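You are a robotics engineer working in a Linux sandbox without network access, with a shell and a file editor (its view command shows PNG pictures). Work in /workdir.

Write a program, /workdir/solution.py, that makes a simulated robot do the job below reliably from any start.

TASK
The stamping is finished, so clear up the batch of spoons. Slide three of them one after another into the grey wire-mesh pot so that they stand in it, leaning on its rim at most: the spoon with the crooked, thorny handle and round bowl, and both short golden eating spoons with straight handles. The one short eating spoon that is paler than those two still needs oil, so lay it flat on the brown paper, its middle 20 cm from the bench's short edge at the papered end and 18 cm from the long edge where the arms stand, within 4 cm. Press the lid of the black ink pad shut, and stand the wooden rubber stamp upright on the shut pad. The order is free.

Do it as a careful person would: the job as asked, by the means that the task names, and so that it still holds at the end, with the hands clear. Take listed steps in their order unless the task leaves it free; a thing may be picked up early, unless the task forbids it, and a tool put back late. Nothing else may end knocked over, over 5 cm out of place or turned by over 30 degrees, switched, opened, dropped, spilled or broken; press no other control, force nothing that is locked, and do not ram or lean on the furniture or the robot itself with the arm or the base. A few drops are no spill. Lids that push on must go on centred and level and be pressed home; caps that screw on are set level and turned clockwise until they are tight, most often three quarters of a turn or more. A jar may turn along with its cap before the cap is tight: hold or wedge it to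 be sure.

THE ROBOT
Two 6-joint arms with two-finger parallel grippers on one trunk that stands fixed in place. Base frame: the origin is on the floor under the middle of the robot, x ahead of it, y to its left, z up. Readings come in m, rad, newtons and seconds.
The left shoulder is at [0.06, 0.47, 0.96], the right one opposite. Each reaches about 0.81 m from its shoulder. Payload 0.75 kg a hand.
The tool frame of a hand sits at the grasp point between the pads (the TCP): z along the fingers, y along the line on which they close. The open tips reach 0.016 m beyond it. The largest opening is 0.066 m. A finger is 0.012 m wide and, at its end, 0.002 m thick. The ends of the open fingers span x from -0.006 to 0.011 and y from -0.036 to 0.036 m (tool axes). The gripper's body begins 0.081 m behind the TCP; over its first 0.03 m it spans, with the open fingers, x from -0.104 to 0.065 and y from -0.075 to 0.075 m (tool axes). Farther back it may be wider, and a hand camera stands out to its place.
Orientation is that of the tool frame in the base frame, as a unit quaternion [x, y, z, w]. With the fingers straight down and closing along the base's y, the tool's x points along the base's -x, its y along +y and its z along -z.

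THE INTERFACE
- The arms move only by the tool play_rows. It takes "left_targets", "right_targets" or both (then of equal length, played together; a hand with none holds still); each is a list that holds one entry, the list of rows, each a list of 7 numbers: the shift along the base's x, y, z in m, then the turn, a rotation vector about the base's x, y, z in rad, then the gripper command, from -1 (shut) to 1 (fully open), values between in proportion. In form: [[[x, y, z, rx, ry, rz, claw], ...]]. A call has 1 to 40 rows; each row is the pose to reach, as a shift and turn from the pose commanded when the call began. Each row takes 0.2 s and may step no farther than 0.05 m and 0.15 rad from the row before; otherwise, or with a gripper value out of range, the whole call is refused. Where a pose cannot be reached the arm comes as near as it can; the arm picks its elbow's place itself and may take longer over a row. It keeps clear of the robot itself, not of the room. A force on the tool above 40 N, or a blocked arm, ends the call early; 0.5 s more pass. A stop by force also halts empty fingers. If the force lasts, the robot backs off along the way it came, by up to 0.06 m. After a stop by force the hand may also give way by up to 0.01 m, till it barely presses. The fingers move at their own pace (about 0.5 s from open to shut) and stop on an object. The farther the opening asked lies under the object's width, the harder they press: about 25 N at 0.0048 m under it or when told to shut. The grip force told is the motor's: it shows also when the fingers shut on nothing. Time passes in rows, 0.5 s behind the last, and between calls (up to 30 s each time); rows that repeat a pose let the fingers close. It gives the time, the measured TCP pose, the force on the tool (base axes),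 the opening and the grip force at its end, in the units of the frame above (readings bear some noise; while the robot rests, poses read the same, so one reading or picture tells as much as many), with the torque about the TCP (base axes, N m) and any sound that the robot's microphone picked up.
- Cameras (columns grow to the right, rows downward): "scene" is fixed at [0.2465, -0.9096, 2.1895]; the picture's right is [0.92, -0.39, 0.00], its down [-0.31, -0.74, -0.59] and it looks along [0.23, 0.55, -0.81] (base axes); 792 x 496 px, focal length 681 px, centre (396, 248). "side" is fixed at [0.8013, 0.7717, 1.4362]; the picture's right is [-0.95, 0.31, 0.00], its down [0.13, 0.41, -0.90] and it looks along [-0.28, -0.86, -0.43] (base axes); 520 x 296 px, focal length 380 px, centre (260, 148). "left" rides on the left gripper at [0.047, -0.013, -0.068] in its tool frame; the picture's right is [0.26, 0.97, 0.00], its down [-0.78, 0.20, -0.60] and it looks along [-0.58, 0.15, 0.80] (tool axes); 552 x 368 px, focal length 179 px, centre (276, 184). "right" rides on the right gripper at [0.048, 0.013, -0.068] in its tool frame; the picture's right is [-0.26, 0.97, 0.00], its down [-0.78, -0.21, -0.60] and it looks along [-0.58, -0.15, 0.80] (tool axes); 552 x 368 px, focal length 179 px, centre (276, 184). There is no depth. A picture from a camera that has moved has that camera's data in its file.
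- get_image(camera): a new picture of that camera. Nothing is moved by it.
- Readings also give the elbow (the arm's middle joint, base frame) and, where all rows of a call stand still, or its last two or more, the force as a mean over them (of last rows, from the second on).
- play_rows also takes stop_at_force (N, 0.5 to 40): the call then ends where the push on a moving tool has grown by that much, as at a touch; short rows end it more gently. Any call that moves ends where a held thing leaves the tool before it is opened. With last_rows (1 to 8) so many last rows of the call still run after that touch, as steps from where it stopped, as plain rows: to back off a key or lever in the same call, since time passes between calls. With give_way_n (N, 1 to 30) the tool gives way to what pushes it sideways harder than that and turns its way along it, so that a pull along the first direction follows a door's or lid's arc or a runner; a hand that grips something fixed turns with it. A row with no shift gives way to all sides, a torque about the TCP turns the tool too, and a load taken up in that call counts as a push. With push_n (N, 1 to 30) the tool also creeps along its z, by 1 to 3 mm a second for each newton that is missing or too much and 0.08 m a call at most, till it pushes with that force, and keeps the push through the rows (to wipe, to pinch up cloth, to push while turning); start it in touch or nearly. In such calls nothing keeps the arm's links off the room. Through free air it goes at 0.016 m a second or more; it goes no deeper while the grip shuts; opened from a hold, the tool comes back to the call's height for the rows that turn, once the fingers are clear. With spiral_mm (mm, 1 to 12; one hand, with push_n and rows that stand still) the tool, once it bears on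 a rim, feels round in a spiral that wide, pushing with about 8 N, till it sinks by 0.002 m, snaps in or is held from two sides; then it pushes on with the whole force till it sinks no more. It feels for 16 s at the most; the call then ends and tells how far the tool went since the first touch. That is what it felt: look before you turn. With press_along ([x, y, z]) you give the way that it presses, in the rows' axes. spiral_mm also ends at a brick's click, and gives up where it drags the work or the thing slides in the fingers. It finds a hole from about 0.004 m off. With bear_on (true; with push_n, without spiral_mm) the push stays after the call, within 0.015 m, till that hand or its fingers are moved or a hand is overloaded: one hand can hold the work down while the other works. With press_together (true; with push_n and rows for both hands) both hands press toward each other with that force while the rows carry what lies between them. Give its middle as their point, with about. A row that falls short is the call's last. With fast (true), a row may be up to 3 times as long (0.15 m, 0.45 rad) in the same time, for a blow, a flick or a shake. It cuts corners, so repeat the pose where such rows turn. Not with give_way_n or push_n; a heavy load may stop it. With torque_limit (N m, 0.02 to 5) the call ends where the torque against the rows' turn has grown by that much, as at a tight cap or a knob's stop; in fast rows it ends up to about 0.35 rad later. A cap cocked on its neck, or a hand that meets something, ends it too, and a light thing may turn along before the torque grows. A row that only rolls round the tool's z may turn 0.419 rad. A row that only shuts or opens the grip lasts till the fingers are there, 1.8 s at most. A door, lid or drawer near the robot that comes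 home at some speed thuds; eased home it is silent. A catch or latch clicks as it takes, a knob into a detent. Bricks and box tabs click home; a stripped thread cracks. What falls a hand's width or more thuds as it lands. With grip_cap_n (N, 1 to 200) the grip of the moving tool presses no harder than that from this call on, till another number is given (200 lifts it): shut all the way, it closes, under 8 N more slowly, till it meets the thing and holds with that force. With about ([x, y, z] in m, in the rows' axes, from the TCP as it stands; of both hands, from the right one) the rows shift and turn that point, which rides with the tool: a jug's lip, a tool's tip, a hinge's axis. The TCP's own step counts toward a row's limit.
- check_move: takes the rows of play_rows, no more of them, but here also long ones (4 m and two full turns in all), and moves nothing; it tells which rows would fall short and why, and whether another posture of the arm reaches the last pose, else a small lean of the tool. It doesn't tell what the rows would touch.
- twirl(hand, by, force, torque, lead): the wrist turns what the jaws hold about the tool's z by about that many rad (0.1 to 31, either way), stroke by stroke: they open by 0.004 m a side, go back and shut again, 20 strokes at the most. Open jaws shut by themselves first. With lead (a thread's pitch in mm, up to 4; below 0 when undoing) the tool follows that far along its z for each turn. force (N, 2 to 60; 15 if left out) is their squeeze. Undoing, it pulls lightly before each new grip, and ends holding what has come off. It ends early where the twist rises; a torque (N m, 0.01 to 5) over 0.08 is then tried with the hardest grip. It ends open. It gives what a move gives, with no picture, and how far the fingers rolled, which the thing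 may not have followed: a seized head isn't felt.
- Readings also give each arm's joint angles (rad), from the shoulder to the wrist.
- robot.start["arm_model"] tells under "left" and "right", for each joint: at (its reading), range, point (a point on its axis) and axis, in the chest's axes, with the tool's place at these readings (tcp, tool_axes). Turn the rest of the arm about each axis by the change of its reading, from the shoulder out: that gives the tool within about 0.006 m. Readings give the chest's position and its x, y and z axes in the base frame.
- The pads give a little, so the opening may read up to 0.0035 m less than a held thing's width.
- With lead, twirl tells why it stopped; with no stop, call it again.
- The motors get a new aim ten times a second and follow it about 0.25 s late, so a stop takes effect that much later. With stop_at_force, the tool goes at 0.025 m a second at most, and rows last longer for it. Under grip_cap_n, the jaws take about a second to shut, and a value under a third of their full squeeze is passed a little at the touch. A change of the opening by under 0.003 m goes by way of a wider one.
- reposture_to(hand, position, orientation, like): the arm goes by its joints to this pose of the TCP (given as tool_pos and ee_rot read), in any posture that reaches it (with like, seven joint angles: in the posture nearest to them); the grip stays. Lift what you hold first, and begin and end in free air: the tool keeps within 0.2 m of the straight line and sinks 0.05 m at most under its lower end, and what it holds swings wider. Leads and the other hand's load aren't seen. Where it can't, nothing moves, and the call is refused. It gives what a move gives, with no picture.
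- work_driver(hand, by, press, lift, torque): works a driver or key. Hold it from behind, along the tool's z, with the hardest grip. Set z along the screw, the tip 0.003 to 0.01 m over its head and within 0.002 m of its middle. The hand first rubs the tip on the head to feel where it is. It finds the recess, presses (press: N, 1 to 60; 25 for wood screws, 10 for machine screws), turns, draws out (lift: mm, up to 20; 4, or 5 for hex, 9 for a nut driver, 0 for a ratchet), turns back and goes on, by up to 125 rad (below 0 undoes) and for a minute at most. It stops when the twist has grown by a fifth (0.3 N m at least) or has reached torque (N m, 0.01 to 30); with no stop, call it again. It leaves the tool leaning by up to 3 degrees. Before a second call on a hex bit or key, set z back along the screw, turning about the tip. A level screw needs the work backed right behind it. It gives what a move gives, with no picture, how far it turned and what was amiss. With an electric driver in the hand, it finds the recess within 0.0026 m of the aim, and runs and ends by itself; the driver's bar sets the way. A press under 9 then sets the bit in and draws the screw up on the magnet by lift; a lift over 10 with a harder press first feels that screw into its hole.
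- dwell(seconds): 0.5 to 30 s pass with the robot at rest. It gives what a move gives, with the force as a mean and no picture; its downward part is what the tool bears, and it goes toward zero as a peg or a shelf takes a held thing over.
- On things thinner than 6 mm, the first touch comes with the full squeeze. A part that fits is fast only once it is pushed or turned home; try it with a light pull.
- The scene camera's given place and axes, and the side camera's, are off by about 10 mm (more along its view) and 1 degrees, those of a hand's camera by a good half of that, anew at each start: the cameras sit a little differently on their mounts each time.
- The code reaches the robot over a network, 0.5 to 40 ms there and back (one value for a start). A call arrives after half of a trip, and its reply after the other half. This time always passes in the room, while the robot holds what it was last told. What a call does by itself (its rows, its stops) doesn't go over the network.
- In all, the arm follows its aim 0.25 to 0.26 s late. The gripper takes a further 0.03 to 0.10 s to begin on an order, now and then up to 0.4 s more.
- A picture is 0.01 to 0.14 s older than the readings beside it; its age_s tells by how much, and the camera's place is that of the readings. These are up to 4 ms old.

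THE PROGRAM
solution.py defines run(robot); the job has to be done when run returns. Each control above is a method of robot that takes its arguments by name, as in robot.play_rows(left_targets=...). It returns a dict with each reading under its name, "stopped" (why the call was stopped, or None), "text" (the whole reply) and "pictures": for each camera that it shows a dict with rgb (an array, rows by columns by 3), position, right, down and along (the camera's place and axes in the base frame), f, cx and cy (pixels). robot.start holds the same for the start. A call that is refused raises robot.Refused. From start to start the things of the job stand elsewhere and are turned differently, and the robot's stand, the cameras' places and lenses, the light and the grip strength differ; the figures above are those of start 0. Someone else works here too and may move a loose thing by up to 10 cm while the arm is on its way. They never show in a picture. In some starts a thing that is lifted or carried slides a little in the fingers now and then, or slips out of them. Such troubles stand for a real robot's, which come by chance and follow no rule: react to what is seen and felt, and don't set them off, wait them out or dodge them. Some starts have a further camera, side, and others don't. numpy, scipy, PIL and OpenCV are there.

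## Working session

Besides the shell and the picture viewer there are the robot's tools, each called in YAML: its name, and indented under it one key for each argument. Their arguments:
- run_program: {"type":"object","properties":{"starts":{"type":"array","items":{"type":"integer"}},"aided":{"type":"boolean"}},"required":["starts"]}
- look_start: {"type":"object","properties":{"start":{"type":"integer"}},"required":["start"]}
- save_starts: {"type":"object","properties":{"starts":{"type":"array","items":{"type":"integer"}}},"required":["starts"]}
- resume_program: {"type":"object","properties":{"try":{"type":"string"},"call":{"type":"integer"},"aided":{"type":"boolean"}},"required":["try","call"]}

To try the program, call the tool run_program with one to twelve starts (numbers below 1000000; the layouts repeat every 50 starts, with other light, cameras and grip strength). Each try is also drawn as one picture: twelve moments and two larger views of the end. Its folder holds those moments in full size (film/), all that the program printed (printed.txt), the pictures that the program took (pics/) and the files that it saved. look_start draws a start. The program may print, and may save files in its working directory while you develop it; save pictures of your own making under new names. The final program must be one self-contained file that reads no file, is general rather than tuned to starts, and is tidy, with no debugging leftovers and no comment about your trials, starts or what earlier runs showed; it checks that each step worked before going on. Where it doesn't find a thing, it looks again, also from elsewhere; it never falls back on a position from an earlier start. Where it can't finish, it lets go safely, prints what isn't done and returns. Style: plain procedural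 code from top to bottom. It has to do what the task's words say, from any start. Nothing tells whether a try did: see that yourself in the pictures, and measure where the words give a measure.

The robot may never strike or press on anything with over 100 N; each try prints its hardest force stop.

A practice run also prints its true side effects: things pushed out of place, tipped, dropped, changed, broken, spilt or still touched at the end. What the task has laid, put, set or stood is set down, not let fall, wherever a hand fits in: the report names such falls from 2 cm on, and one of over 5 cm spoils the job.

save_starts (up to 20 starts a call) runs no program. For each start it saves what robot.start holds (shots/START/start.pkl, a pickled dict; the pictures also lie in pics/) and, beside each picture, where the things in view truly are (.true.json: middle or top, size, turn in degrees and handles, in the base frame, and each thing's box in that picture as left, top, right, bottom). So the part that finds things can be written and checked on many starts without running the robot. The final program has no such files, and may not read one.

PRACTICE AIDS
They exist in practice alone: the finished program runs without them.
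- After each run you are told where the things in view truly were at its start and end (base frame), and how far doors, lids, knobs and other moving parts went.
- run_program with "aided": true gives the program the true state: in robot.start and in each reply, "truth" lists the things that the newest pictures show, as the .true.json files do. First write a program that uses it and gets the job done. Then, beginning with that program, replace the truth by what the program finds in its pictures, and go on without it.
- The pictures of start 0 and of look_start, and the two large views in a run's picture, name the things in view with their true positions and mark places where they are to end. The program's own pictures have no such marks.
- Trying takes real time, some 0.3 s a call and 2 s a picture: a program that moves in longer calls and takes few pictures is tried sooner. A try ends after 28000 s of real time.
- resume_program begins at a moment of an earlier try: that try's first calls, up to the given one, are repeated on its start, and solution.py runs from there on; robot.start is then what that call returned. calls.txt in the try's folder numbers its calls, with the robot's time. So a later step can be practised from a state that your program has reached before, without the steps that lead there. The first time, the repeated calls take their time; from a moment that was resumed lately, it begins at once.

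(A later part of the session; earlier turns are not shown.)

run_program:
  starts: [189,135,137,144,152,191,195,160,173,186,208,219]
  aided: false

```text
start 189: the program ran to its end; ended at 654 s after 349 calls; force stops 0; side effects: none; picture: runs/046_start189/film.png
truly, at the start (base frame, m): round thorn spoon middle [0.581, -0.17, 0.889], turned 162.0 degrees; brush pot top [0.391, -0.133, 0.884], turned 174.0 degrees; finished eating spoon middle [0.49, 0.06, 0.886], turned 0.0 degrees; finished eating spoon middle [0.49, -0.26, 0.886], turned 0.0 degrees; sanded eating spoon middle [0.49, -0.32, 0.886], turned 0.0 degrees; papered oiling area top [0.73, -0.12, 0.88], turned 90.0 degrees; ink pad lid middle [0.489, 0.091, 0.924], turned to 100.5 degrees (shut 0.0, open 180.0); rubber stamp middle [0.37, 0.274, 0.919], turned -13.0 degrees; ink pad middle [0.495, 0.14, 0.887], turned 172.0 degrees; brush pot middle [0.391, -0.133, 0.929], turned 174.0 degrees; oil pump middle [0.475, 0.4, 1.074], slid to -0.0 (shut 0.0, open 0.013); oil jar middle [0.687, 0.075, 0.912], turned 52.0 degrees
truly, at the end (base frame, m): round thorn spoon middle [0.396, -0.124, 0.981], turned -84.0 degrees; brush pot top [0.392, -0.114, 0.884], turned 148.0 degrees; finished eating spoon middle [0.388, -0.128, 0.96], turned -72.0 degrees; finished eating spoon middle [0.402, -0.129, 0.96], turned -20.0 degrees; sanded eating spoon middle [0.484, -0.167, 0.886], turned -79.0 degrees; papered oiling area top [0.73, -0.12, 0.88], turned 90.0 degrees; ink pad lid middle [0.496, 0.139, 0.895], turned to -0.0 degrees (shut 0.0, open 180.0); rubber stamp middle [0.494, 0.14, 0.936], turned -62.0 degrees; ink pad middle [0.496, 0.14, 0.887], turned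 173.0 degrees; oil pump middle [0.475, 0.4, 1.074], slid to -0.0 (shut 0.0, open 0.013); warming plate plug middle [0.365, 0.66, 0.975], turned 90.0 degrees; brush pot middle [0.392, -0.114, 0.929], turned 148.0 degrees; warming plate cord middle [0.401, 0.612, 0.894]; oil warming pan middle [0.605, 0.625, 1.02], turned 90.0 degrees
truly, parts that move: ink pad lid turns from 0 (shut) to 180 (open) degrees: 100.5 at the start, -0 to 100.5 on the way, -0 at the end; oil pump slides from 0 (shut) to 13 (open) mm: -0 at the start, -0 to -0 on the way, -0 at the end
Taking a fresh grasp: the other golden spoon could not be lined up with the pot
Looking again: the thorn spoon did not go down into the pot

start 135: the program ran to its end; ended at 447 s after 262 calls; force stops 0; side effects: none; picture: runs/046_start135/film.png
truly, at the start (base frame, m): round thorn spoon middle [0.581, -0.12, 0.889], turned 162.0 degrees; brush pot top [0.373, -0.054, 0.884], turned 46.0 degrees; finished eating spoon middle [0.473, 0.12, 0.886], turned 16.0 degrees; finished eating spoon middle [0.49, -0.209, 0.886], turned 0.0 degrees; sanded eating spoon middle [0.49, -0.269, 0.886], turned 0.0 degrees; papered oiling area top [0.73, -0.07, 0.88], turned 90.0 degrees; ink pad lid middle [0.422, 0.222, 0.924], turned to 100.5 degrees (shut 0.0, open 180.0); rubber stamp middle [0.326, 0.29, 0.919], turned -86.0 degrees; ink pad middle [0.443, 0.267, 0.887], turned 155.0 degrees; oil pump middle [0.474, 0.45, 1.074], slid to -0.0 (shut 0.0, open 0.013); brush pot middle [0.373, -0.054, 0.929], turned 46.0 degrees; oil jar middle [0.687, 0.125, 0.912], turned 52.0 degrees; oil jar lid middle [0.675, 0.385, 0.885], turned 90.0 degrees
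truly, at the end (base frame, m): round thorn spoon middle [0.403, -0.036, 0.975], turned 15.0 degrees; brush pot top [0.373, -0.054, 0.884], turned 46.0 degrees; finished eating spoon middle [0.383, -0.075, 0.964], turned -31.0 degrees; finished eating spoon middle [0.387, -0.055, 0.958], turned -7.0 degrees; sanded eating spoon middle [0.471, -0.109, 0.886], turned -88.0 degrees; papered oiling area top [0.73, -0.07, 0.88], turned 90.0 degrees; ink pad lid middle [0.443, 0.267, 0.895], turned to -0.0 degrees (shut 0.0, open 180.0); rubber stamp middle [0.443, 0.268, 0.936], turned -64.0 degrees; ink pad middle [0.444, 0.267, 0.887], turned 155.0 degrees; oil pump middle [0.474, 0.45, 1.074], slid to -0.0 (shut 0.0, open 0.013); warming plate plug middle [0.365, 0.71, 0.975], turned 90.0 degrees; warming plate cord middle [0.4, 0.662, 0.894]; brush pot middle [0.373, -0.054, 0.929], turned 46.0 degrees
truly, parts that move: ink pad lid turns from 0 (shut) to 180 (open) degrees: 100.5 at the start, -0 to 100.5 on the way, -0 at the end; oil pump slides from 0 (shut) to 13 (open) mm: -0 at the start, -0 to -0 on the way, -0 at the end

start 137: the program ran to its end; ended at 564 s after 331 calls; force stops 0; side effects: brush pot was pushed out of place; picture: runs/046_start137/film.png
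truly, at the start (base frame, m): round thorn spoon middle [0.631, -0.12, 0.889], turned 162.0 degrees; brush pot top [0.526, 0.006, 0.884], turned -4.0 degrees; finished eating spoon middle [0.544, 0.093, 0.886], turned -4.0 degrees; finished eating spoon middle [0.54, -0.21, 0.886], turned 0.0 degrees; sanded eating spoon middle [0.574, -0.276, 0.886], turned 173.0 degrees; papered oiling area top [0.78, -0.07, 0.88], turned 90.0 degrees; ink pad lid middle [0.443, 0.293, 0.924], turned to 100.5 degrees (shut 0.0, open 180.0); rubber stamp middle [0.384, 0.172, 0.919], turned -165.0 degrees; ink pad middle [0.492, 0.293, 0.887], turned 90.0 degrees; brush pot middle [0.526, 0.006, 0.929], turned -4.0 degrees; oil pump middle [0.525, 0.45, 1.074], slid to -0.0 (shut 0.0, open 0.013)
truly, at the end (base frame, m): round thorn spoon middle [0.524, -0.004, 0.974], turned -93.0 degrees; brush pot top [0.543, 0.023, 0.884], turned 37.0 degrees; finished eating spoon middle [0.552, 0.035, 0.958], turned 46.0 degrees; finished eating spoon middle [0.562, 0.021, 0.962], turned 45.0 degrees; sanded eating spoon middle [0.532, -0.108, 0.886], turned -140.0 degrees; papered oiling area top [0.78, -0.07, 0.88], turned 90.0 degrees; ink pad lid middle [0.493, 0.292, 0.895], turned to -0.0 degrees (shut 0.0, open 180.0); rubber stamp middle [0.496, 0.291, 0.936], turned -166.0 degrees; ink pad middle [0.494, 0.292, 0.887], turned 91.0 degrees; oil pump middle [0.525, 0.45, 1.074], slid to -0.0 (shut 0.0, open 0.013); warming plate cord middle [0.451, 0.662, 0.894]
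truly, parts that move: ink pad lid turns from 0 (shut) to 180 (open) degrees: 100.5 at the start, -0 to 100.5 on the way, -0 at the end; oil pump slides from 0 (shut) to 13 (open) mm: -0 at the start, -0 to -0 on the way, -0 at the end
Looking again: the thorn spoon did not go down into the pot

start 144: the program ran to its end; ended at 465 s after 278 calls; force stops 0; side effects: none; picture: runs/046_start144/film.png
truly, at the start (base frame, m): round thorn spoon middle [0.631, -0.12, 0.889], turned 162.0 degrees; brush pot top [0.443, 0.011, 0.884], turned 161.0 degrees; finished eating spoon middle [0.578, 0.135, 0.886], turned 96.0 degrees; finished eating spoon middle [0.54, -0.209, 0.886], turned 0.0 degrees; sanded eating spoon middle [0.54, -0.269, 0.886], turned 0.0 degrees; papered oiling area top [0.78, -0.07, 0.88], turned 90.0 degrees; ink pad lid middle [0.422, 0.304, 0.924], turned to 100.5 degrees (shut 0.0, open 180.0); rubber stamp middle [0.411, 0.122, 0.919], turned -97.0 degrees; ink pad middle [0.47, 0.315, 0.887], turned 103.0 degrees; brush pot middle [0.443, 0.011, 0.929], turned 161.0 degrees; oil pump middle [0.524, 0.45, 1.074], slid to -0.0 (shut 0.0, open 0.013)
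truly, at the end (base frame, m): round thorn spoon middle [0.47, -0.014, 0.975], turned -8.0 degrees; brush pot top [0.444, 0.012, 0.884], turned 162.0 degrees; finished eating spoon middle [0.458, 0.013, 0.958], turned 1.0 degrees; finished eating spoon middle [0.42, 0.029, 0.969], turned -170.0 degrees; sanded eating spoon middle [0.52, -0.109, 0.886], turned 48.0 degrees; papered oiling area top [0.78, -0.07, 0.88], turned 90.0 degrees; ink pad lid middle [0.472, 0.314, 0.895], turned to -0.0 degrees (shut 0.0, open 180.0); rubber stamp middle [0.474, 0.315, 0.936], turned -67.0 degrees; ink pad middle [0.473, 0.314, 0.887], turned 103.0 degrees; oil pump middle [0.524, 0.45, 1.074], slid to -0.0 (shut 0.0, open 0.013)
truly, parts that move: ink pad lid turns from 0 (shut) to 180 (open) degrees: 100.5 at the start, -0 to 100.5 on the way, -0 at the end; oil pump slides from 0 (shut) to 13 (open) mm: -0 at the start, -0 to -0 on the way, -0 at the end

start 152: the program ran to its end; ended at 488 s after 281 calls; force stops 0; side effects: none; picture: runs/046_start152/film.png
truly, at the start (base frame, m): round thorn spoon middle [0.581, -0.17, 0.889], turned 162.0 degrees; brush pot top [0.404, -0.044, 0.884], turned -80.0 degrees; finished eating spoon middle [0.533, 0.082, 0.886], turned -116.0 degrees; finished eating spoon middle [0.49, -0.26, 0.886], turned 0.0 degrees; sanded eating spoon middle [0.49, -0.32, 0.886], turned 0.0 degrees; papered oiling area top [0.73, -0.12, 0.88], turned 90.0 degrees; ink pad lid middle [0.495, 0.284, 0.924], turned to 103.6 degrees (shut 0.0, open 180.0); rubber stamp middle [0.317, 0.231, 0.919], turned 55.0 degrees; ink pad middle [0.444, 0.291, 0.889], turned -96.0 degrees; oil pump middle [0.475, 0.4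, 1.074], slid to -0.0 (shut 0.0, open 0.013); brush pot middle [0.404, -0.044, 0.929], turned -80.0 degrees
truly, at the end (base frame, m): round thorn spoon middle [0.429, -0.006, 0.995], turned 43.0 degrees; brush pot top [0.407, -0.041, 0.884], turned -77.0 degrees; finished eating spoon middle [0.42, -0.044, 0.958], turned -21.0 degrees; finished eating spoon middle [0.411, -0.059, 0.963], turned -17.0 degrees; sanded eating spoon middle [0.468, -0.154, 0.886], turned -109.0 degrees; papered oiling area top [0.73, -0.12, 0.88], turned 90.0 degrees; ink pad lid middle [0.445, 0.29, 0.896], turned to -0.0 degrees (shut 0.0, open 180.0); rubber stamp middle [0.443, 0.279, 0.938], turned 76.0 degrees; ink pad middle [0.444, 0.291, 0.889], turned -96.0 degrees; oil pump middle [0.475, 0.4, 1.074], slid to -0.0 (shut 0.0, open 0.013); warming plate plug middle [0.365, 0.66, 0.975], turned 90.0 degrees; warming plate cord middle [0.401, 0.612, 0.894]; brush pot middle [0.407, -0.041, 0.929], turned -77.0 degrees
truly, parts that move: ink pad lid turns from 0 (shut) to 180 (open) degrees: 103.6 at the start, -0 to 103.6 on the way, -0 at the end; oil pump slides from 0 (shut) to 13 (open) mm: -0 at the start, -0 to -0 on the way, -0 at the end
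Looking again: not all things have been found

start 191: the program ran to its end; ended at 1855 s after 753 calls; force stops 0; side effects: none; picture: runs/046_start191/film.png
truly, at the start (base frame, m): round thorn spoon middle [0.548, -0.141, 0.889], turned 3.0 degrees; brush pot top [0.445, 0.082, 0.884], turned -98.0 degrees; finished eating spoon middle [0.544, 0.112, 0.886], turned 88.0 degrees; finished eating spoon middle [0.49, -0.21, 0.886], turned 0.0 degrees; sanded eating spoon middle [0.465, -0.279, 0.886], turned 10.0 degrees; papered oiling area top [0.73, -0.07, 0.88], turned 90.0 degrees; ink pad lid middle [0.508, 0.213, 0.924], turned to 100.5 degrees (shut 0.0, open 180.0); rubber stamp middle [0.384, 0.254, 0.919], turned -19.0 degrees; ink pad middle [0.52, 0.261, 0.887], turned 166.0 degrees; brush pot middle [0.445, 0.082, 0.929], turned -98.0 degrees; oil pump middle [0.475, 0.45, 1.074], slid to -0.0 (shut 0.0, open 0.013); oil jar middle [0.687, 0.125, 0.912], turned 52.0 degrees
truly, at the end (base frame, m): round thorn spoon middle [0.549, -0.14, 0.889], turned 3.0 degrees; brush pot top [0.446, 0.083, 0.884], turned -98.0 degrees; finished eating spoon middle [0.461, 0.078, 0.958], turned -37.0 degrees; finished eating spoon middle [0.492, -0.209, 0.886], turned 0.0 degrees; sanded eating spoon middle [0.467, -0.278, 0.886], turned 10.0 degrees; papered oiling area top [0.73, -0.07, 0.88], turned 90.0 degrees; ink pad lid middle [0.521, 0.26, 0.895], turned to -0.0 degrees (shut 0.0, open 180.0); rubber stamp middle [0.521, 0.261, 0.936], turned -27.0 degrees; ink pad middle [0.521, 0.261, 0.887], turned 166.0 degrees; oil pump middle [0.475, 0.45, 1.074], slid to -0.0 (shut 0.0, open 0.013); warming plate plug middle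 [0.365, 0.71, 0.975], turned 90.0 degrees; warming plate cord middle [0.401, 0.662, 0.894]; brush pot middle [0.446, 0.083, 0.929], turned -98.0 degrees
truly, parts that move: ink pad lid turns from 0 (shut) to 180 (open) degrees: 100.5 at the start, -0 to 100.5 on the way, -0 at the end; oil pump slides from 0 (shut) to 13 (open) mm: -0 at the start, -0 to -0 on the way, -0 at the end
Looking again: the fingers came down on something at the golden spoon
Looking again: the fingers came down on something at the golden spoon
Looking again: the fingers came down on something at the golden spoon
Looking again: the fingers came down on something at the golden spoon
Looking again: the fingers came down on something at the golden spoon
Looking again: the fingers came down on something at the thorn spoon
Looking again: the fingers came down on something at the pale spoon
Looking again: what is left to do is out of sight or out of reach
Looking again: what is left to do is out of sight or out of reach
Looking again: the fingers came down on something at the pale spoon
Looking again: what is left to do is out of sight or out of reach
Looking again: what is left to do is out of sight or out of reach
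Looking again: the fingers came down on something at the thorn spoon
Looking again: what is left to do is out of sight or out of reach
Looking again: what is left to do is out of sight or out of reach
Looking again: the fingers came down on something at the golden spoon
Looking again: the fingers came down on something at the golden spoon
Looking again: the fingers came down on something at the golden spoon
Looking again: what is left to do is out of sight or out of reach
Looking again: the fingers came down on something at the golden spoon
Not done, or not seen to be done: one golden spoon stands in the pot
Not done, or not seen to be done: the thorny spoon stands in the pot
Not done, or not seen to be done: the pale spoon lies at its place on the paper

start 195: the program ran to its end; ended at 430 s after 252 calls; force stops 0; side effects: none; picture: runs/046_start195/film.png
truly, at the start (base frame, m): round thorn spoon middle [0.563, -0.054, 0.889], turned -85.0 degrees; brush pot top [0.371, -0.012, 0.884], turned -159.0 degrees; finished eating spoon middle [0.49, 0.11, 0.886], turned 0.0 degrees; finished eating spoon middle [0.49, -0.21, 0.886], turned 0.0 degrees; sanded eating spoon middle [0.49, -0.27, 0.886], turned 0.0 degrees; papered oiling area top [0.73, -0.07, 0.88], turned 90.0 degrees; ink pad lid middle [0.477, 0.141, 0.924], turned to 100.5 degrees (shut 0.0, open 180.0); rubber stamp middle [0.345, 0.175, 0.919], turned 124.0 degrees; ink pad middle [0.482, 0.19, 0.887], turned 174.0 degrees; brush pot middle [0.371, -0.012, 0.929], turned -159.0 degrees; oil pump middle [0.475, 0.45, 1.074], slid to -0.0 (shut 0.0, open 0.013); oil jar middle [0.687, 0.125, 0.912], turned 52.0 degrees; square spatula middle [0.745, -0.031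, 0.887], turned -177.0 degrees
truly, at the end (base frame, m): round thorn spoon middle [0.398, 0.015, 0.973], turned 16.0 degrees; brush pot top [0.372, -0.011, 0.884], turned -161.0 degrees; finished eating spoon middle [0.386, -0.012, 0.958], turned 3.0 degrees; finished eating spoon middle [0.384, -0.028, 0.963], turned 5.0 degrees; sanded eating spoon middle [0.473, -0.107, 0.886], turned -112.0 degrees; papered oiling area top [0.73, -0.07, 0.88], turned 90.0 degrees; ink pad lid middle [0.482, 0.189, 0.895], turned to -0.0 degrees (shut 0.0, open 180.0); rubber stamp middle [0.481, 0.189, 0.936], turned 126.0 degrees; ink pad middle [0.482, 0.19, 0.887], turned 174.0 degrees; oil pump middle [0.475, 0.45, 1.074], slid to -0.0 (shut 0.0, open 0.013); warming plate plug middle [0.365, 0.71, 0.975], turned 90.0 degrees; warming plate cord middle [0.401, 0.662, 0.894]
truly, parts that move: ink pad lid turns from 0 (shut) to 180 (open) degrees: 100.5 at the start, -0 to 100.5 on the way, -0 at the end; oil pump slides from 0 (shut) to 13 (open) mm: -0 at the start, -0 to -0 on the way, -0 at the end

start 160: the program ran to its end; ended at 463 s after 272 calls; force stops 0; side effects: none; picture: runs/046_start160/film.png
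truly, at the start (base frame, m): round thorn spoon middle [0.581, -0.17, 0.889], turned 162.0 degrees; brush pot top [0.377, -0.034, 0.884], turned -44.0 degrees; finished eating spoon middle [0.511, 0.088, 0.886], turned -178.0 degrees; finished eating spoon middle [0.49, -0.26, 0.886], turned 0.0 degrees; sanded eating spoon middle [0.49, -0.32, 0.886], turned 0.0 degrees; papered oiling area top [0.73, -0.12, 0.88], turned 90.0 degrees; ink pad lid middle [0.526, 0.246, 0.924], turned to 100.5 degrees (shut 0.0, open 180.0); rubber stamp middle [0.351, 0.237, 0.919], turned -117.0 degrees; ink pad middle [0.573, 0.26, 0.887], turned 107.0 degrees; oil pump middle [0.475, 0.4, 1.074], slid to -0.0 (shut 0.0, open 0.013); brush pot middle [0.377, -0.034, 0.929], turned -44.0 degrees; oil jar lid middle [0.675, 0.335, 0.885], turned 90.0 degrees; oil jar middle [0.687, 0.075, 0.912], turned 52.0 degrees; warming plate cord middle [0.401, 0.612, 0.894]; wax tin lid middle [0.69, 0.43, 0.884], turned 90.0 degrees; warming plate plug middle [0.365, 0.66, 0.975], turned 90.0 degrees
truly, at the end (base frame, m): round thorn spoon middle [0.406, -0.063, 0.975], turned 0.0 degrees; brush pot top [0.376, -0.04, 0.884], turned -43.0 degrees; finished eating spoon middle [0.391, -0.04, 0.958], turned 9.0 degrees; finished eating spoon middle [0.384, -0.018, 0.964], turned 36.0 degrees; sanded eating spoon middle [0.47, -0.159, 0.886], turned -107.0 degrees; papered oiling area top [0.73, -0.12, 0.88], turned 90.0 degrees; ink pad lid middle [0.574, 0.26, 0.895], turned to -0.0 degrees (shut 0.0, open 180.0); rubber stamp middle [0.573, 0.26, 0.936], turned -144.0 degrees; ink pad middle [0.574, 0.26, 0.887], turned 107.0 degrees; oil pump middle [0.475, 0.4, 1.074], slid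 to -0.0 (shut 0.0, open 0.013); warming plate plug middle [0.365, 0.66, 0.975], turned 90.0 degrees; warming plate cord middle [0.401, 0.612, 0.894]; brush pot middle [0.376, -0.04, 0.929], turned -43.0 degrees; oil warming pan middle [0.605, 0.625, 1.02], turned 90.0 degrees
truly, parts that move: ink pad lid turns from 0 (shut) to 180 (open) degrees: 100.5 at the start, -0 to 100.5 on the way, -0 at the end; oil pump slides from 0 (shut) to 13 (open) mm: -0 at the start, -0 to -0 on the way, -0 at the end

start 173: the program ran to its end; ended at 479 s after 279 calls; force stops 0; side effects: none; picture: runs/046_start173/film.png
truly, at the start (base frame, m): round thorn spoon middle [0.581, -0.12, 0.889], turned 162.0 degrees; brush pot top [0.366, 0.022, 0.884], turned -65.0 degrees; finished eating spoon middle [0.49, 0.11, 0.886], turned 0.0 degrees; finished eating spoon middle [0.49, -0.21, 0.886], turned 0.0 degrees; sanded eating spoon middle [0.49, -0.27, 0.886], turned 0.0 degrees; papered oiling area top [0.73, -0.07, 0.88], turned 90.0 degrees; ink pad lid middle [0.492, 0.24, 0.924], turned to 100.5 degrees (shut 0.0, open 180.0); rubber stamp middle [0.422, 0.303, 0.919], turned -104.0 degrees; ink pad middle [0.541, 0.238, 0.887], turned 88.0 degrees; brush pot middle [0.366, 0.022, 0.929], turned -65.0 degrees; oil pump middle [0.475, 0.45, 1.074], slid to -0.0 (shut 0.0, open 0.013); oil jar middle [0.687, 0.125, 0.912], turned 52.0 degrees; oil jar lid middle [0.675, 0.385, 0.885], turned 90.0 degrees
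truly, at the end (base frame, m): round thorn spoon middle [0.38, -0.025, 0.975], turned -33.0 degrees; brush pot top [0.368, 0.008, 0.884], turned -68.0 degrees; finished eating spoon middle [0.384, 0.014, 0.959], turned -9.0 degrees; finished eating spoon middle [0.384, -0.008, 0.966], turned 16.0 degrees; sanded eating spoon middle [0.473, -0.108, 0.886], turned -90.0 degrees; papered oiling area top [0.73, -0.07, 0.88], turned 90.0 degrees; ink pad lid middle [0.543, 0.238, 0.895], turned to -0.0 degrees (shut 0.0, open 180.0); rubber stamp middle [0.545, 0.239, 0.936], turned -174.0 degrees; ink pad middle [0.544, 0.238, 0.887], turned 88.0 degrees; oil pump middle [0.475, 0.45, 1.074], slid to -0.0 (shut 0.0, open 0.013); warming plate plug middle [0.365, 0.71, 0.975], turned 90.0 degrees; warming plate cord middle [0.401, 0.662, 0.894]
truly, parts that move: ink pad lid turns from 0 (shut) to 180 (open) degrees: 100.5 at the start, -0 to 100.5 on the way, -0 at the end; oil pump slides from 0 (shut) to 13 (open) mm: -0 at the start, -0 to -0 on the way, -0 at the end

start 186: the program ran to its end; ended at 1136 s after 610 calls; force stops 0; side effects: none; picture: runs/046_start186/film.png
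truly, at the start (base frame, m): round thorn spoon middle [0.631, -0.17, 0.889], turned 162.0 degrees; brush pot top [0.433, -0.101, 0.884], turned 0.0 degrees; finished eating spoon middle [0.526, 0.049, 0.886], turned -157.0 degrees; finished eating spoon middle [0.54, -0.26, 0.886], turned 0.0 degrees; sanded eating spoon middle [0.54, -0.32, 0.886], turned 0.0 degrees; papered oiling area top [0.78, -0.12, 0.88], turned 90.0 degrees; ink pad lid middle [0.371, 0.196, 0.924], turned to 100.5 degrees (shut 0.0, open 180.0); rubber stamp middle [0.374, 0.086, 0.919], turned -75.0 degrees; ink pad middle [0.418, 0.212, 0.887], turned 109.0 degrees; brush pot middle [0.433, -0.101, 0.929], turned 0.0 degrees; oil pump middle [0.525, 0.4, 1.074], slid to -0.0 (shut 0.0, open 0.013)
truly, at the end (base frame, m): round thorn spoon middle [0.467, -0.117, 0.974], turned 6.0 degrees; brush pot top [0.435, -0.099, 0.884], turned 0.0 degrees; finished eating spoon middle [0.448, -0.094, 0.958], turned 14.0 degrees; finished eating spoon middle [0.44, -0.079, 0.963], turned 12.0 degrees; sanded eating spoon middle [0.528, -0.173, 0.886], turned -91.0 degrees; papered oiling area top [0.78, -0.12, 0.88], turned 90.0 degrees; ink pad lid middle [0.42, 0.21, 0.895], turned to -0.0 degrees (shut 0.0, open 180.0); rubber stamp middle [0.421, 0.211, 0.936], turned -77.0 degrees; ink pad middle [0.421, 0.211, 0.887], turned 108.0 degrees; oil pump middle [0.525, 0.4, 1.074], slid to -0.0 (shut 0.0, open 0.013); brush pot middle [0.435, -0.099, 0.929], turned 0.0 degrees
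truly, parts that move: ink pad lid turns from 0 (shut) to 180 (open) degrees: 100.5 at the start, -0 to 100.5 on the way, -0 at the end; oil pump slides from 0 (shut) to 13 (open) mm: -0 at the start, -0 to -0 on the way, -0 at the end
Looking again: the pad is no longer where it was
Looking again: the pad is no longer where it was
Looking again: the pad is no longer where it was
Looking again: a move of the right arm ended early: stopped in row 1 (right hand): the held thing left the tool; the commanded pose is now the measured one
Looking again: a move of the right arm ended early: stopped in row 1 (right hand): the held thing left the tool; the commanded pose is now the measured one
Looking again: the golden spoon is not in the right hand
Looking again: the pad is no longer where it was
Looking again: the pad is no longer where it was

start 208: the program ran to its end; ended at 428 s after 245 calls; force stops 0; side effects: none; picture: runs/046_start208/film.png
truly, at the start (base frame, m): round thorn spoon middle [0.631, -0.17, 0.889], turned 162.0 degrees; brush pot top [0.41, -0.018, 0.884], turned 105.0 degrees; finished eating spoon middle [0.584, 0.098, 0.886], turned -160.0 degrees; finished eating spoon middle [0.54, -0.259, 0.886], turned 0.0 degrees; sanded eating spoon middle [0.54, -0.319, 0.886], turned 0.0 degrees; papered oiling area top [0.78, -0.12, 0.88], turned 90.0 degrees; ink pad lid middle [0.473, 0.278, 0.924], turned to 100.5 degrees (shut 0.0, open 180.0); rubber stamp middle [0.378, 0.216, 0.919], turned -106.0 degrees; ink pad middle [0.509, 0.244, 0.887], turned 46.0 degrees; brush pot middle [0.41, -0.018, 0.929], turned 105.0 degrees; oil pump middle [0.524, 0.4, 1.074], slid to -0.0 (shut 0.0, open 0.013)
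truly, at the end (base frame, m): round thorn spoon middle [0.435, -0.051, 0.974], turned -8.0 degrees; brush pot top [0.408, -0.025, 0.884], turned 106.0 degrees; finished eating spoon middle [0.423, -0.024, 0.958], turned 1.0 degrees; finished eating spoon middle [0.419, -0.007, 0.963], turned -1.0 degrees; sanded eating spoon middle [0.52, -0.156, 0.886], turned -120.0 degrees; papered oiling area top [0.78, -0.12, 0.88], turned 90.0 degrees; ink pad lid middle [0.511, 0.243, 0.895], turned to -0.0 degrees (shut 0.0, open 180.0); rubber stamp middle [0.512, 0.242, 0.936], turned -73.0 degrees; ink pad middle [0.511, 0.242, 0.887], turned 46.0 degrees; oil pump middle [0.524, 0.4, 1.074], slid to -0.0 (shut 0.0, open 0.013); warming plate plug middle [0.415, 0.66, 0.975], turned 90.0 degrees
truly, parts that move: ink pad lid turns from 0 (shut) to 180 (open) degrees: 100.5 at the start, -0 to 100.5 on the way, -0 at the end; oil pump slides from 0 (shut) to 13 (open) mm: -0 at the start, -0 to -0 on the way, -0 at the end

start 219: the program ran to its end; ended at 564 s after 328 calls; force stops 0; side effects: none; picture: runs/046_start219/film.png
truly, at the start (base frame, m): round thorn spoon middle [0.631, -0.12, 0.889], turned 162.0 degrees; brush pot top [0.478, 0.013, 0.884], turned 172.0 degrees; finished eating spoon middle [0.54, 0.119, 0.886], turned 162.0 degrees; finished eating spoon middle [0.54, -0.21, 0.886], turned 0.0 degrees; sanded eating spoon middle [0.54, -0.27, 0.886], turned 0.0 degrees; papered oiling area top [0.78, -0.07, 0.88], turned 90.0 degrees; ink pad lid middle [0.535, 0.334, 0.924], turned to 100.5 degrees (shut 0.0, open 180.0); rubber stamp middle [0.37, 0.237, 0.919], turned -113.0 degrees; ink pad middle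 [0.539, 0.285, 0.887], turned 5.0 degrees; oil pump middle [0.525, 0.45, 1.074], slid to -0.0 (shut 0.0, open 0.013); brush pot middle [0.478, 0.013, 0.929], turned 172.0 degrees
truly, at the end (base frame, m): round thorn spoon middle [0.505, -0.014, 0.972], turned -9.0 degrees; brush pot top [0.478, 0.011, 0.884], turned 171.0 degrees; finished eating spoon middle [0.492, 0.013, 0.958], turned 0.0 degrees; finished eating spoon middle [0.486, 0.031, 0.965], turned 9.0 degrees; sanded eating spoon middle [0.523, -0.107, 0.886], turned 48.0 degrees; papered oiling area top [0.78, -0.07, 0.88], turned 90.0 degrees; ink pad lid middle [0.54, 0.285, 0.895], turned to -0.0 degrees (shut 0.0, open 180.0); rubber stamp middle [0.539, 0.285, 0.936], turned 7.0 degrees; ink pad middle [0.54, 0.285, 0.887], turned 5.0 degrees; oil pump middle [0.525, 0.45, 1.074], slid to -0.0 (shut 0.0, open 0.013); warming plate plug middle [0.415, 0.71, 0.975], turned 90.0 degrees; warming plate cord middle [0.451, 0.662, 0.894]
truly, parts that move: ink pad lid turns from 0 (shut) to 180 (open) degrees: 100.5 at the start, -0 to 100.5 on the way, -0 at the end; oil pump slides from 0 (shut) to 13 (open) mm: -0 at the start, -0 to -0 on the way, -0 at the end
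Looking again: a move of the right arm ended early: stopped in row 1 (right hand): the held thing left the tool; the commanded pose is now the measured one
```

```bash
cd /workdir/dev; grep -n "came down on something" -B52 -A22 parts/60_steps.py; grep -n "did not go down" -B62 -A14 parts/60_steps.py; ls /workdir/runs/046_start191 /workdir/runs/046_start191/pics | head -120 | tr '\n' ' '; sed -n 1,3p /workdir/runs/046_start191/calls.txt | cut -c1-300
```

```text
26-    """What the other hand and the fixed camera see, but for this hand and its load."""
27-    return [blot_out(look(camera), hand_spheres(hand)) for camera in (other_hand(hand), "scene")]
28-
29-
30-def shut_lid(plan):
31-    hand, pad = plan["hand"], WORLD["pad"]
32-    way = way_of_lid(pad, *plan["choice"])
33-    rest(other_hand(hand))
34-    set_gap(hand, 0)
35-    travel(hand, inverse(hand, *way[0], 0.0))
36-    watch(hand, way, pad, 0.05)
37-    check_place(pad, [look(hand)] + side_views(hand))
38-    way = way_of_lid(pad, *plan["choice"])
39-    glide(hand, *way[0])
40-    glide(hand, *way[1])
41-    check_place(pad, [look(hand)] + side_views(hand), 0.01)
42-    follow(hand, path_through(hand, way[2:], 0.007), touching=True)
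43-    glide(hand, *raised(way[-1], -0.005), 0.003, touching=True)
44-    stands_over = (tool_pose(hand)[0] - way[-1][0])[2]
45-    glide(hand, *raised(way[-1], HOVER))
46-    set_gap(hand, OPEN_GAP)
47-    pad["lid"] = 0.0
48-    check_place(pad, [look(hand)] + side_views(hand))
49-    rest(other_hand(hand))
50-    if not is_done("pad") or stands_over > 0.012:
51-        raise Trouble("the lid has not shut")
52-
53-
54-def check_hold(hand):
55-    if finger_gap(hand) < EMPTY_GAP:
56-        raise Trouble("the %s is not in the %s hand" % (ARM[hand]["held"]["thing"]["name"], hand))
57-
58-
59-def feel_for_bench(hand, place, axes):
60-    """Touch the bench lightly with the open fingertips, then bring them to just that height without pressing."""
61-    glide(hand, place - 0.008 * UP, axes, 0.004, touching=True)
62-    felt = tool_pose(hand)[0][2] - place[2]
63-    return felt < 0.002 and lower(hand, place + felt * UP, axes)
64-
65-
66-def pick_up(plan):
67-    hand, thing = plan["hand"], WORLD[plan["name"]]
68-    grasp_at, gap = stamp_grasp if thing["kind"] == "stamp" else spoon_grasp, TAKING_GAP[thing["kind"]]
69-    rest(other_hand(hand))
70-    travel(hand, inverse(hand, *raised(grasp_at(thing, *plan["choice"]), HOVER), 0.0), gap)
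71-    check_place(thing, [look(hand)])
72-    glide(hand, *raised(grasp_at(thing, *plan["choice"]), 0.037))
73-    check_place(thing, [look(hand)], 0.015)
74-    grasp = grasp_at(thing, *plan["choice"])
75-    if room_between(gripper_spheres(*grasp, gap), thing_spheres(thing["name"])) < LEAST_ROOM:
76-        raise Trouble("there is no room for the hand at the %s" % thing["name"])
77-    if not lower(hand, *grasp) or (thing["kind"] in OUTLINE and not feel_for_bench(hand, *grasp)):
78:        raise Trouble("the fingers came down on something at the %s" % thing["name"])
79-    set_gap(hand, 0)
80-    thing.update(swung(thing, grasp, plan.get("skew", 0)))
81-    ARM[hand]["held"] = dict(hold_of(thing, *tool_pose(hand)), aside=plan.get("aside"), troubles=STATE["troubles"])
82-    check_hold(hand)
83-    glide(hand, *raised(grasp, 0.045))
84-    check_hold(hand)
85-
86-
87-def let_go(hand, gap):
88-    check_hold(hand)
89-    held = ARM[hand]["held"]
90-    held["thing"].update(in_hand(held, *tool_pose(hand)), seen=False)
91-    ARM[hand]["held"] = None
92-    set_gap(hand, gap)
93-
94-
95-def choose(hand, rate, choices, tries):
96-    """The best choice for setting the held thing down, and the room that it leaves."""
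97-    held, obstacles = ARM[hand]["held"], thing_spheres()
98-    _, room, choice = best_choice(lambda x: rate(hand, held, x, obstacles), *choices, tries)
99-    if room < LEAST_ROOM:
100-        raise Cramped("no way was found to set the %s down" % held["thing"]["name"])
74-    grasp = grasp_at(thing, *plan["choice"])
75-    if room_between(gripper_spheres(*grasp, gap), thing_spheres(thing["name"])) < LEAST_ROOM:
76-        raise Trouble("there is no room for the hand at the %s" % thing["name"])
77-    if not lower(hand, *grasp) or (thing["kind"] in OUTLINE and not feel_for_bench(hand, *grasp)):
78-        raise Trouble("the fingers came down on something at the %s" % thing["name"])
79-    set_gap(hand, 0)
80-    thing.update(swung(thing, grasp, plan.get("skew", 0)))
81-    ARM[hand]["held"] = dict(hold_of(thing, *tool_pose(hand)), aside=plan.get("aside"), troubles=STATE["troubles"])
82-    check_hold(hand)
83-    glide(hand, *raised(grasp, 0.045))
84-    check_hold(hand)
85-
86-
87-def let_go(hand, gap):
88-    check_hold(hand)
89-    held = ARM[hand]["held"]
90-    held["thing"].update(in_hand(held, *tool_pose(hand)), seen=False)
91-    ARM[hand]["held"] = None
92-    set_gap(hand, gap)
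93-
94-
95-def choose(hand, rate, choices, tries):
96-    """The best choice for setting the held thing down, and the room that it leaves."""
97-    held, obstacles = ARM[hand]["held"], thing_spheres()
98-    _, room, choice = best_choice(lambda x: rate(hand, held, x, obstacles), *choices, tries)
99-    if room < LEAST_ROOM:
100-        raise Cramped("no way was found to set the %s down" % held["thing"]["name"])
101-    return room, choice
102-
103-
104-def line_up(hand, goal, height, way_for, rate, choices):
105-    """Bring the held thing over its goal while the other hand watches both; gives the tool's way down from there."""
106-    held, watcher = ARM[hand]["held"], other_hand(hand)
107-    for _ in range(5):
108-        rest(watcher)
109-        room, choice = choose(hand, rate, choices, 900)
110-        way = way_for(held, *choice)
111-        travel(hand, inverse(hand, *raised(way[0], 0.01), 0.0))
112-        glide(hand, *way[0])
113-        check_hold(hand)
114-        watch(hand, way, goal, height)
115-        views = [look(watcher), look(hand), look("scene")]
116-        refind_held(hand, views)
117-        hiding = spheres_of(in_hand(held, *tool_pose(hand)))
118-        refind(goal, [blot_out(view, hiding) for view in views])
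119-        before, way = way[0], way_for(held, *choice)
120-        close = length(way[0][0] - before[0]) < 0.02 and length(turn_between(way[0][1], before[1])) < 0.35
121-        if close and rate(hand, held, choice, thing_spheres())[1] > min(room - 0.002, AMPLE_ROOM / 2):
122-            return way
123-    raise Cramped("the %s could not be lined up with the %s" % (held["thing"]["name"], goal["name"]))
124-
125-
126-def slide_into_pot(hand):
127-    spoon, pot, watcher = ARM[hand]["held"]["thing"], WORLD["pot"], other_hand(hand)
128-    way = line_up(hand, pot, 0.15, way_into_pot, rate_potting, POT_CHOICES)
129-    glide(hand, *way[0])
130-    for pose in way[1:]:
131-        glide(hand, *pose, 0.01, touching=True)
132-        if (tool_pose(hand)[0] - pose[0])[2] > 0.014:
133-            break
134-    if (tool_pose(hand)[0] - way[-1][0])[2] > 0.025 or not stays_put(pot, side_views(hand)):
135-        glide(hand, *way[0])
136:        raise Trouble("the %s did not go down into the pot" % spoon["name"])
137-    let_go(hand, LETTING_GAP[spoon["kind"]])
138-    glide(hand, *backed_off(tool_pose(hand)))
139-    views = [look(watcher)]
140-    rest(watcher)
141-    move_to(hand, viewpoint(hand, pot["place"] + 0.08 * UP, np.pi / 2, 0.3))
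142-    views += [look(hand), look("scene")]
143-    refind(pot, views)
144-    refind_in_pot(spoon, views)
145-
146-
147-def lay_down(hand, spot, yaw):
148-    thing = ARM[hand]["held"]["thing"]
149-    pose, resting = laid(ARM[hand]["held"], spot, yaw), dict(thing)
150-    travel(hand, inverse(hand, *raised(pose, 0.045), 0.0))
/workdir/runs/046_start191: calls.txt film film.png pics printed.txt solution.py  /workdir/runs/046_start191/pics: 000_left.json 000_left.png 000_right.json 000_right.png 000_scene.json 000_scene.png 000_side.json 000_side.png 007_right.json 007_right.png 011_right.json 011_right.png 015_right.json 015_right.png 017_right.json 017_right.png 022_left.json 022_left.png 025_left.json 025_left.png 029_left.json 029_left.png 031_left.json 031_left.png 034_left.json 034_left.png 036_scene.json 036_scene.png 042_left.json 042_left.png 043_right.json 043_right.png 044_scene.json 044_scene.png 047_left.json 047_left.png 048_right.json 048_right.png 049_scene.json 049_scene.png 055_left.json 055_left.png 056_right.json 056_right.png 057_scene.json 057_scene.png 063_left.json 063_left.png 066_left.json 066_left.png 087_right.json 087_right.png 088_left.json 088_left.png 089_scene.json 089_scene.png 095_right.json 095_right.png 096_scene.json 096_scene.png 099_right.json 099_right.png 104_left.json 104_left.png 105_scene.json 105_scene.png 110_right.json 110_right.png 112_right.json 112_right.png 123_right.json 123_right.png 126_right.json 126_right.png 129_right.json 129_right.png 132_right.json 132_right.png 135_left.json 135_left.png 137_left.json 137_left.png 141_left.json 141_left.png 143_left.json 143_left.png 145_left.json 145_left.png 147_scene.json 147_scene.png 151_right.json 151_right.png 153_right.json 153_right.png 164_right.json 164_right.png 167_right.json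 167_right.png 171_right.json 171_right.png 173_right.json 173_right.png 177_left.json 177_left.png 179_left.json 179_left.png 183_left.json 183_left.png 185_left.json 185_left.png 188_left.json 1 3.4 s play_rows
2 5.9 s play_rows
3 9.4 s play_rows
```

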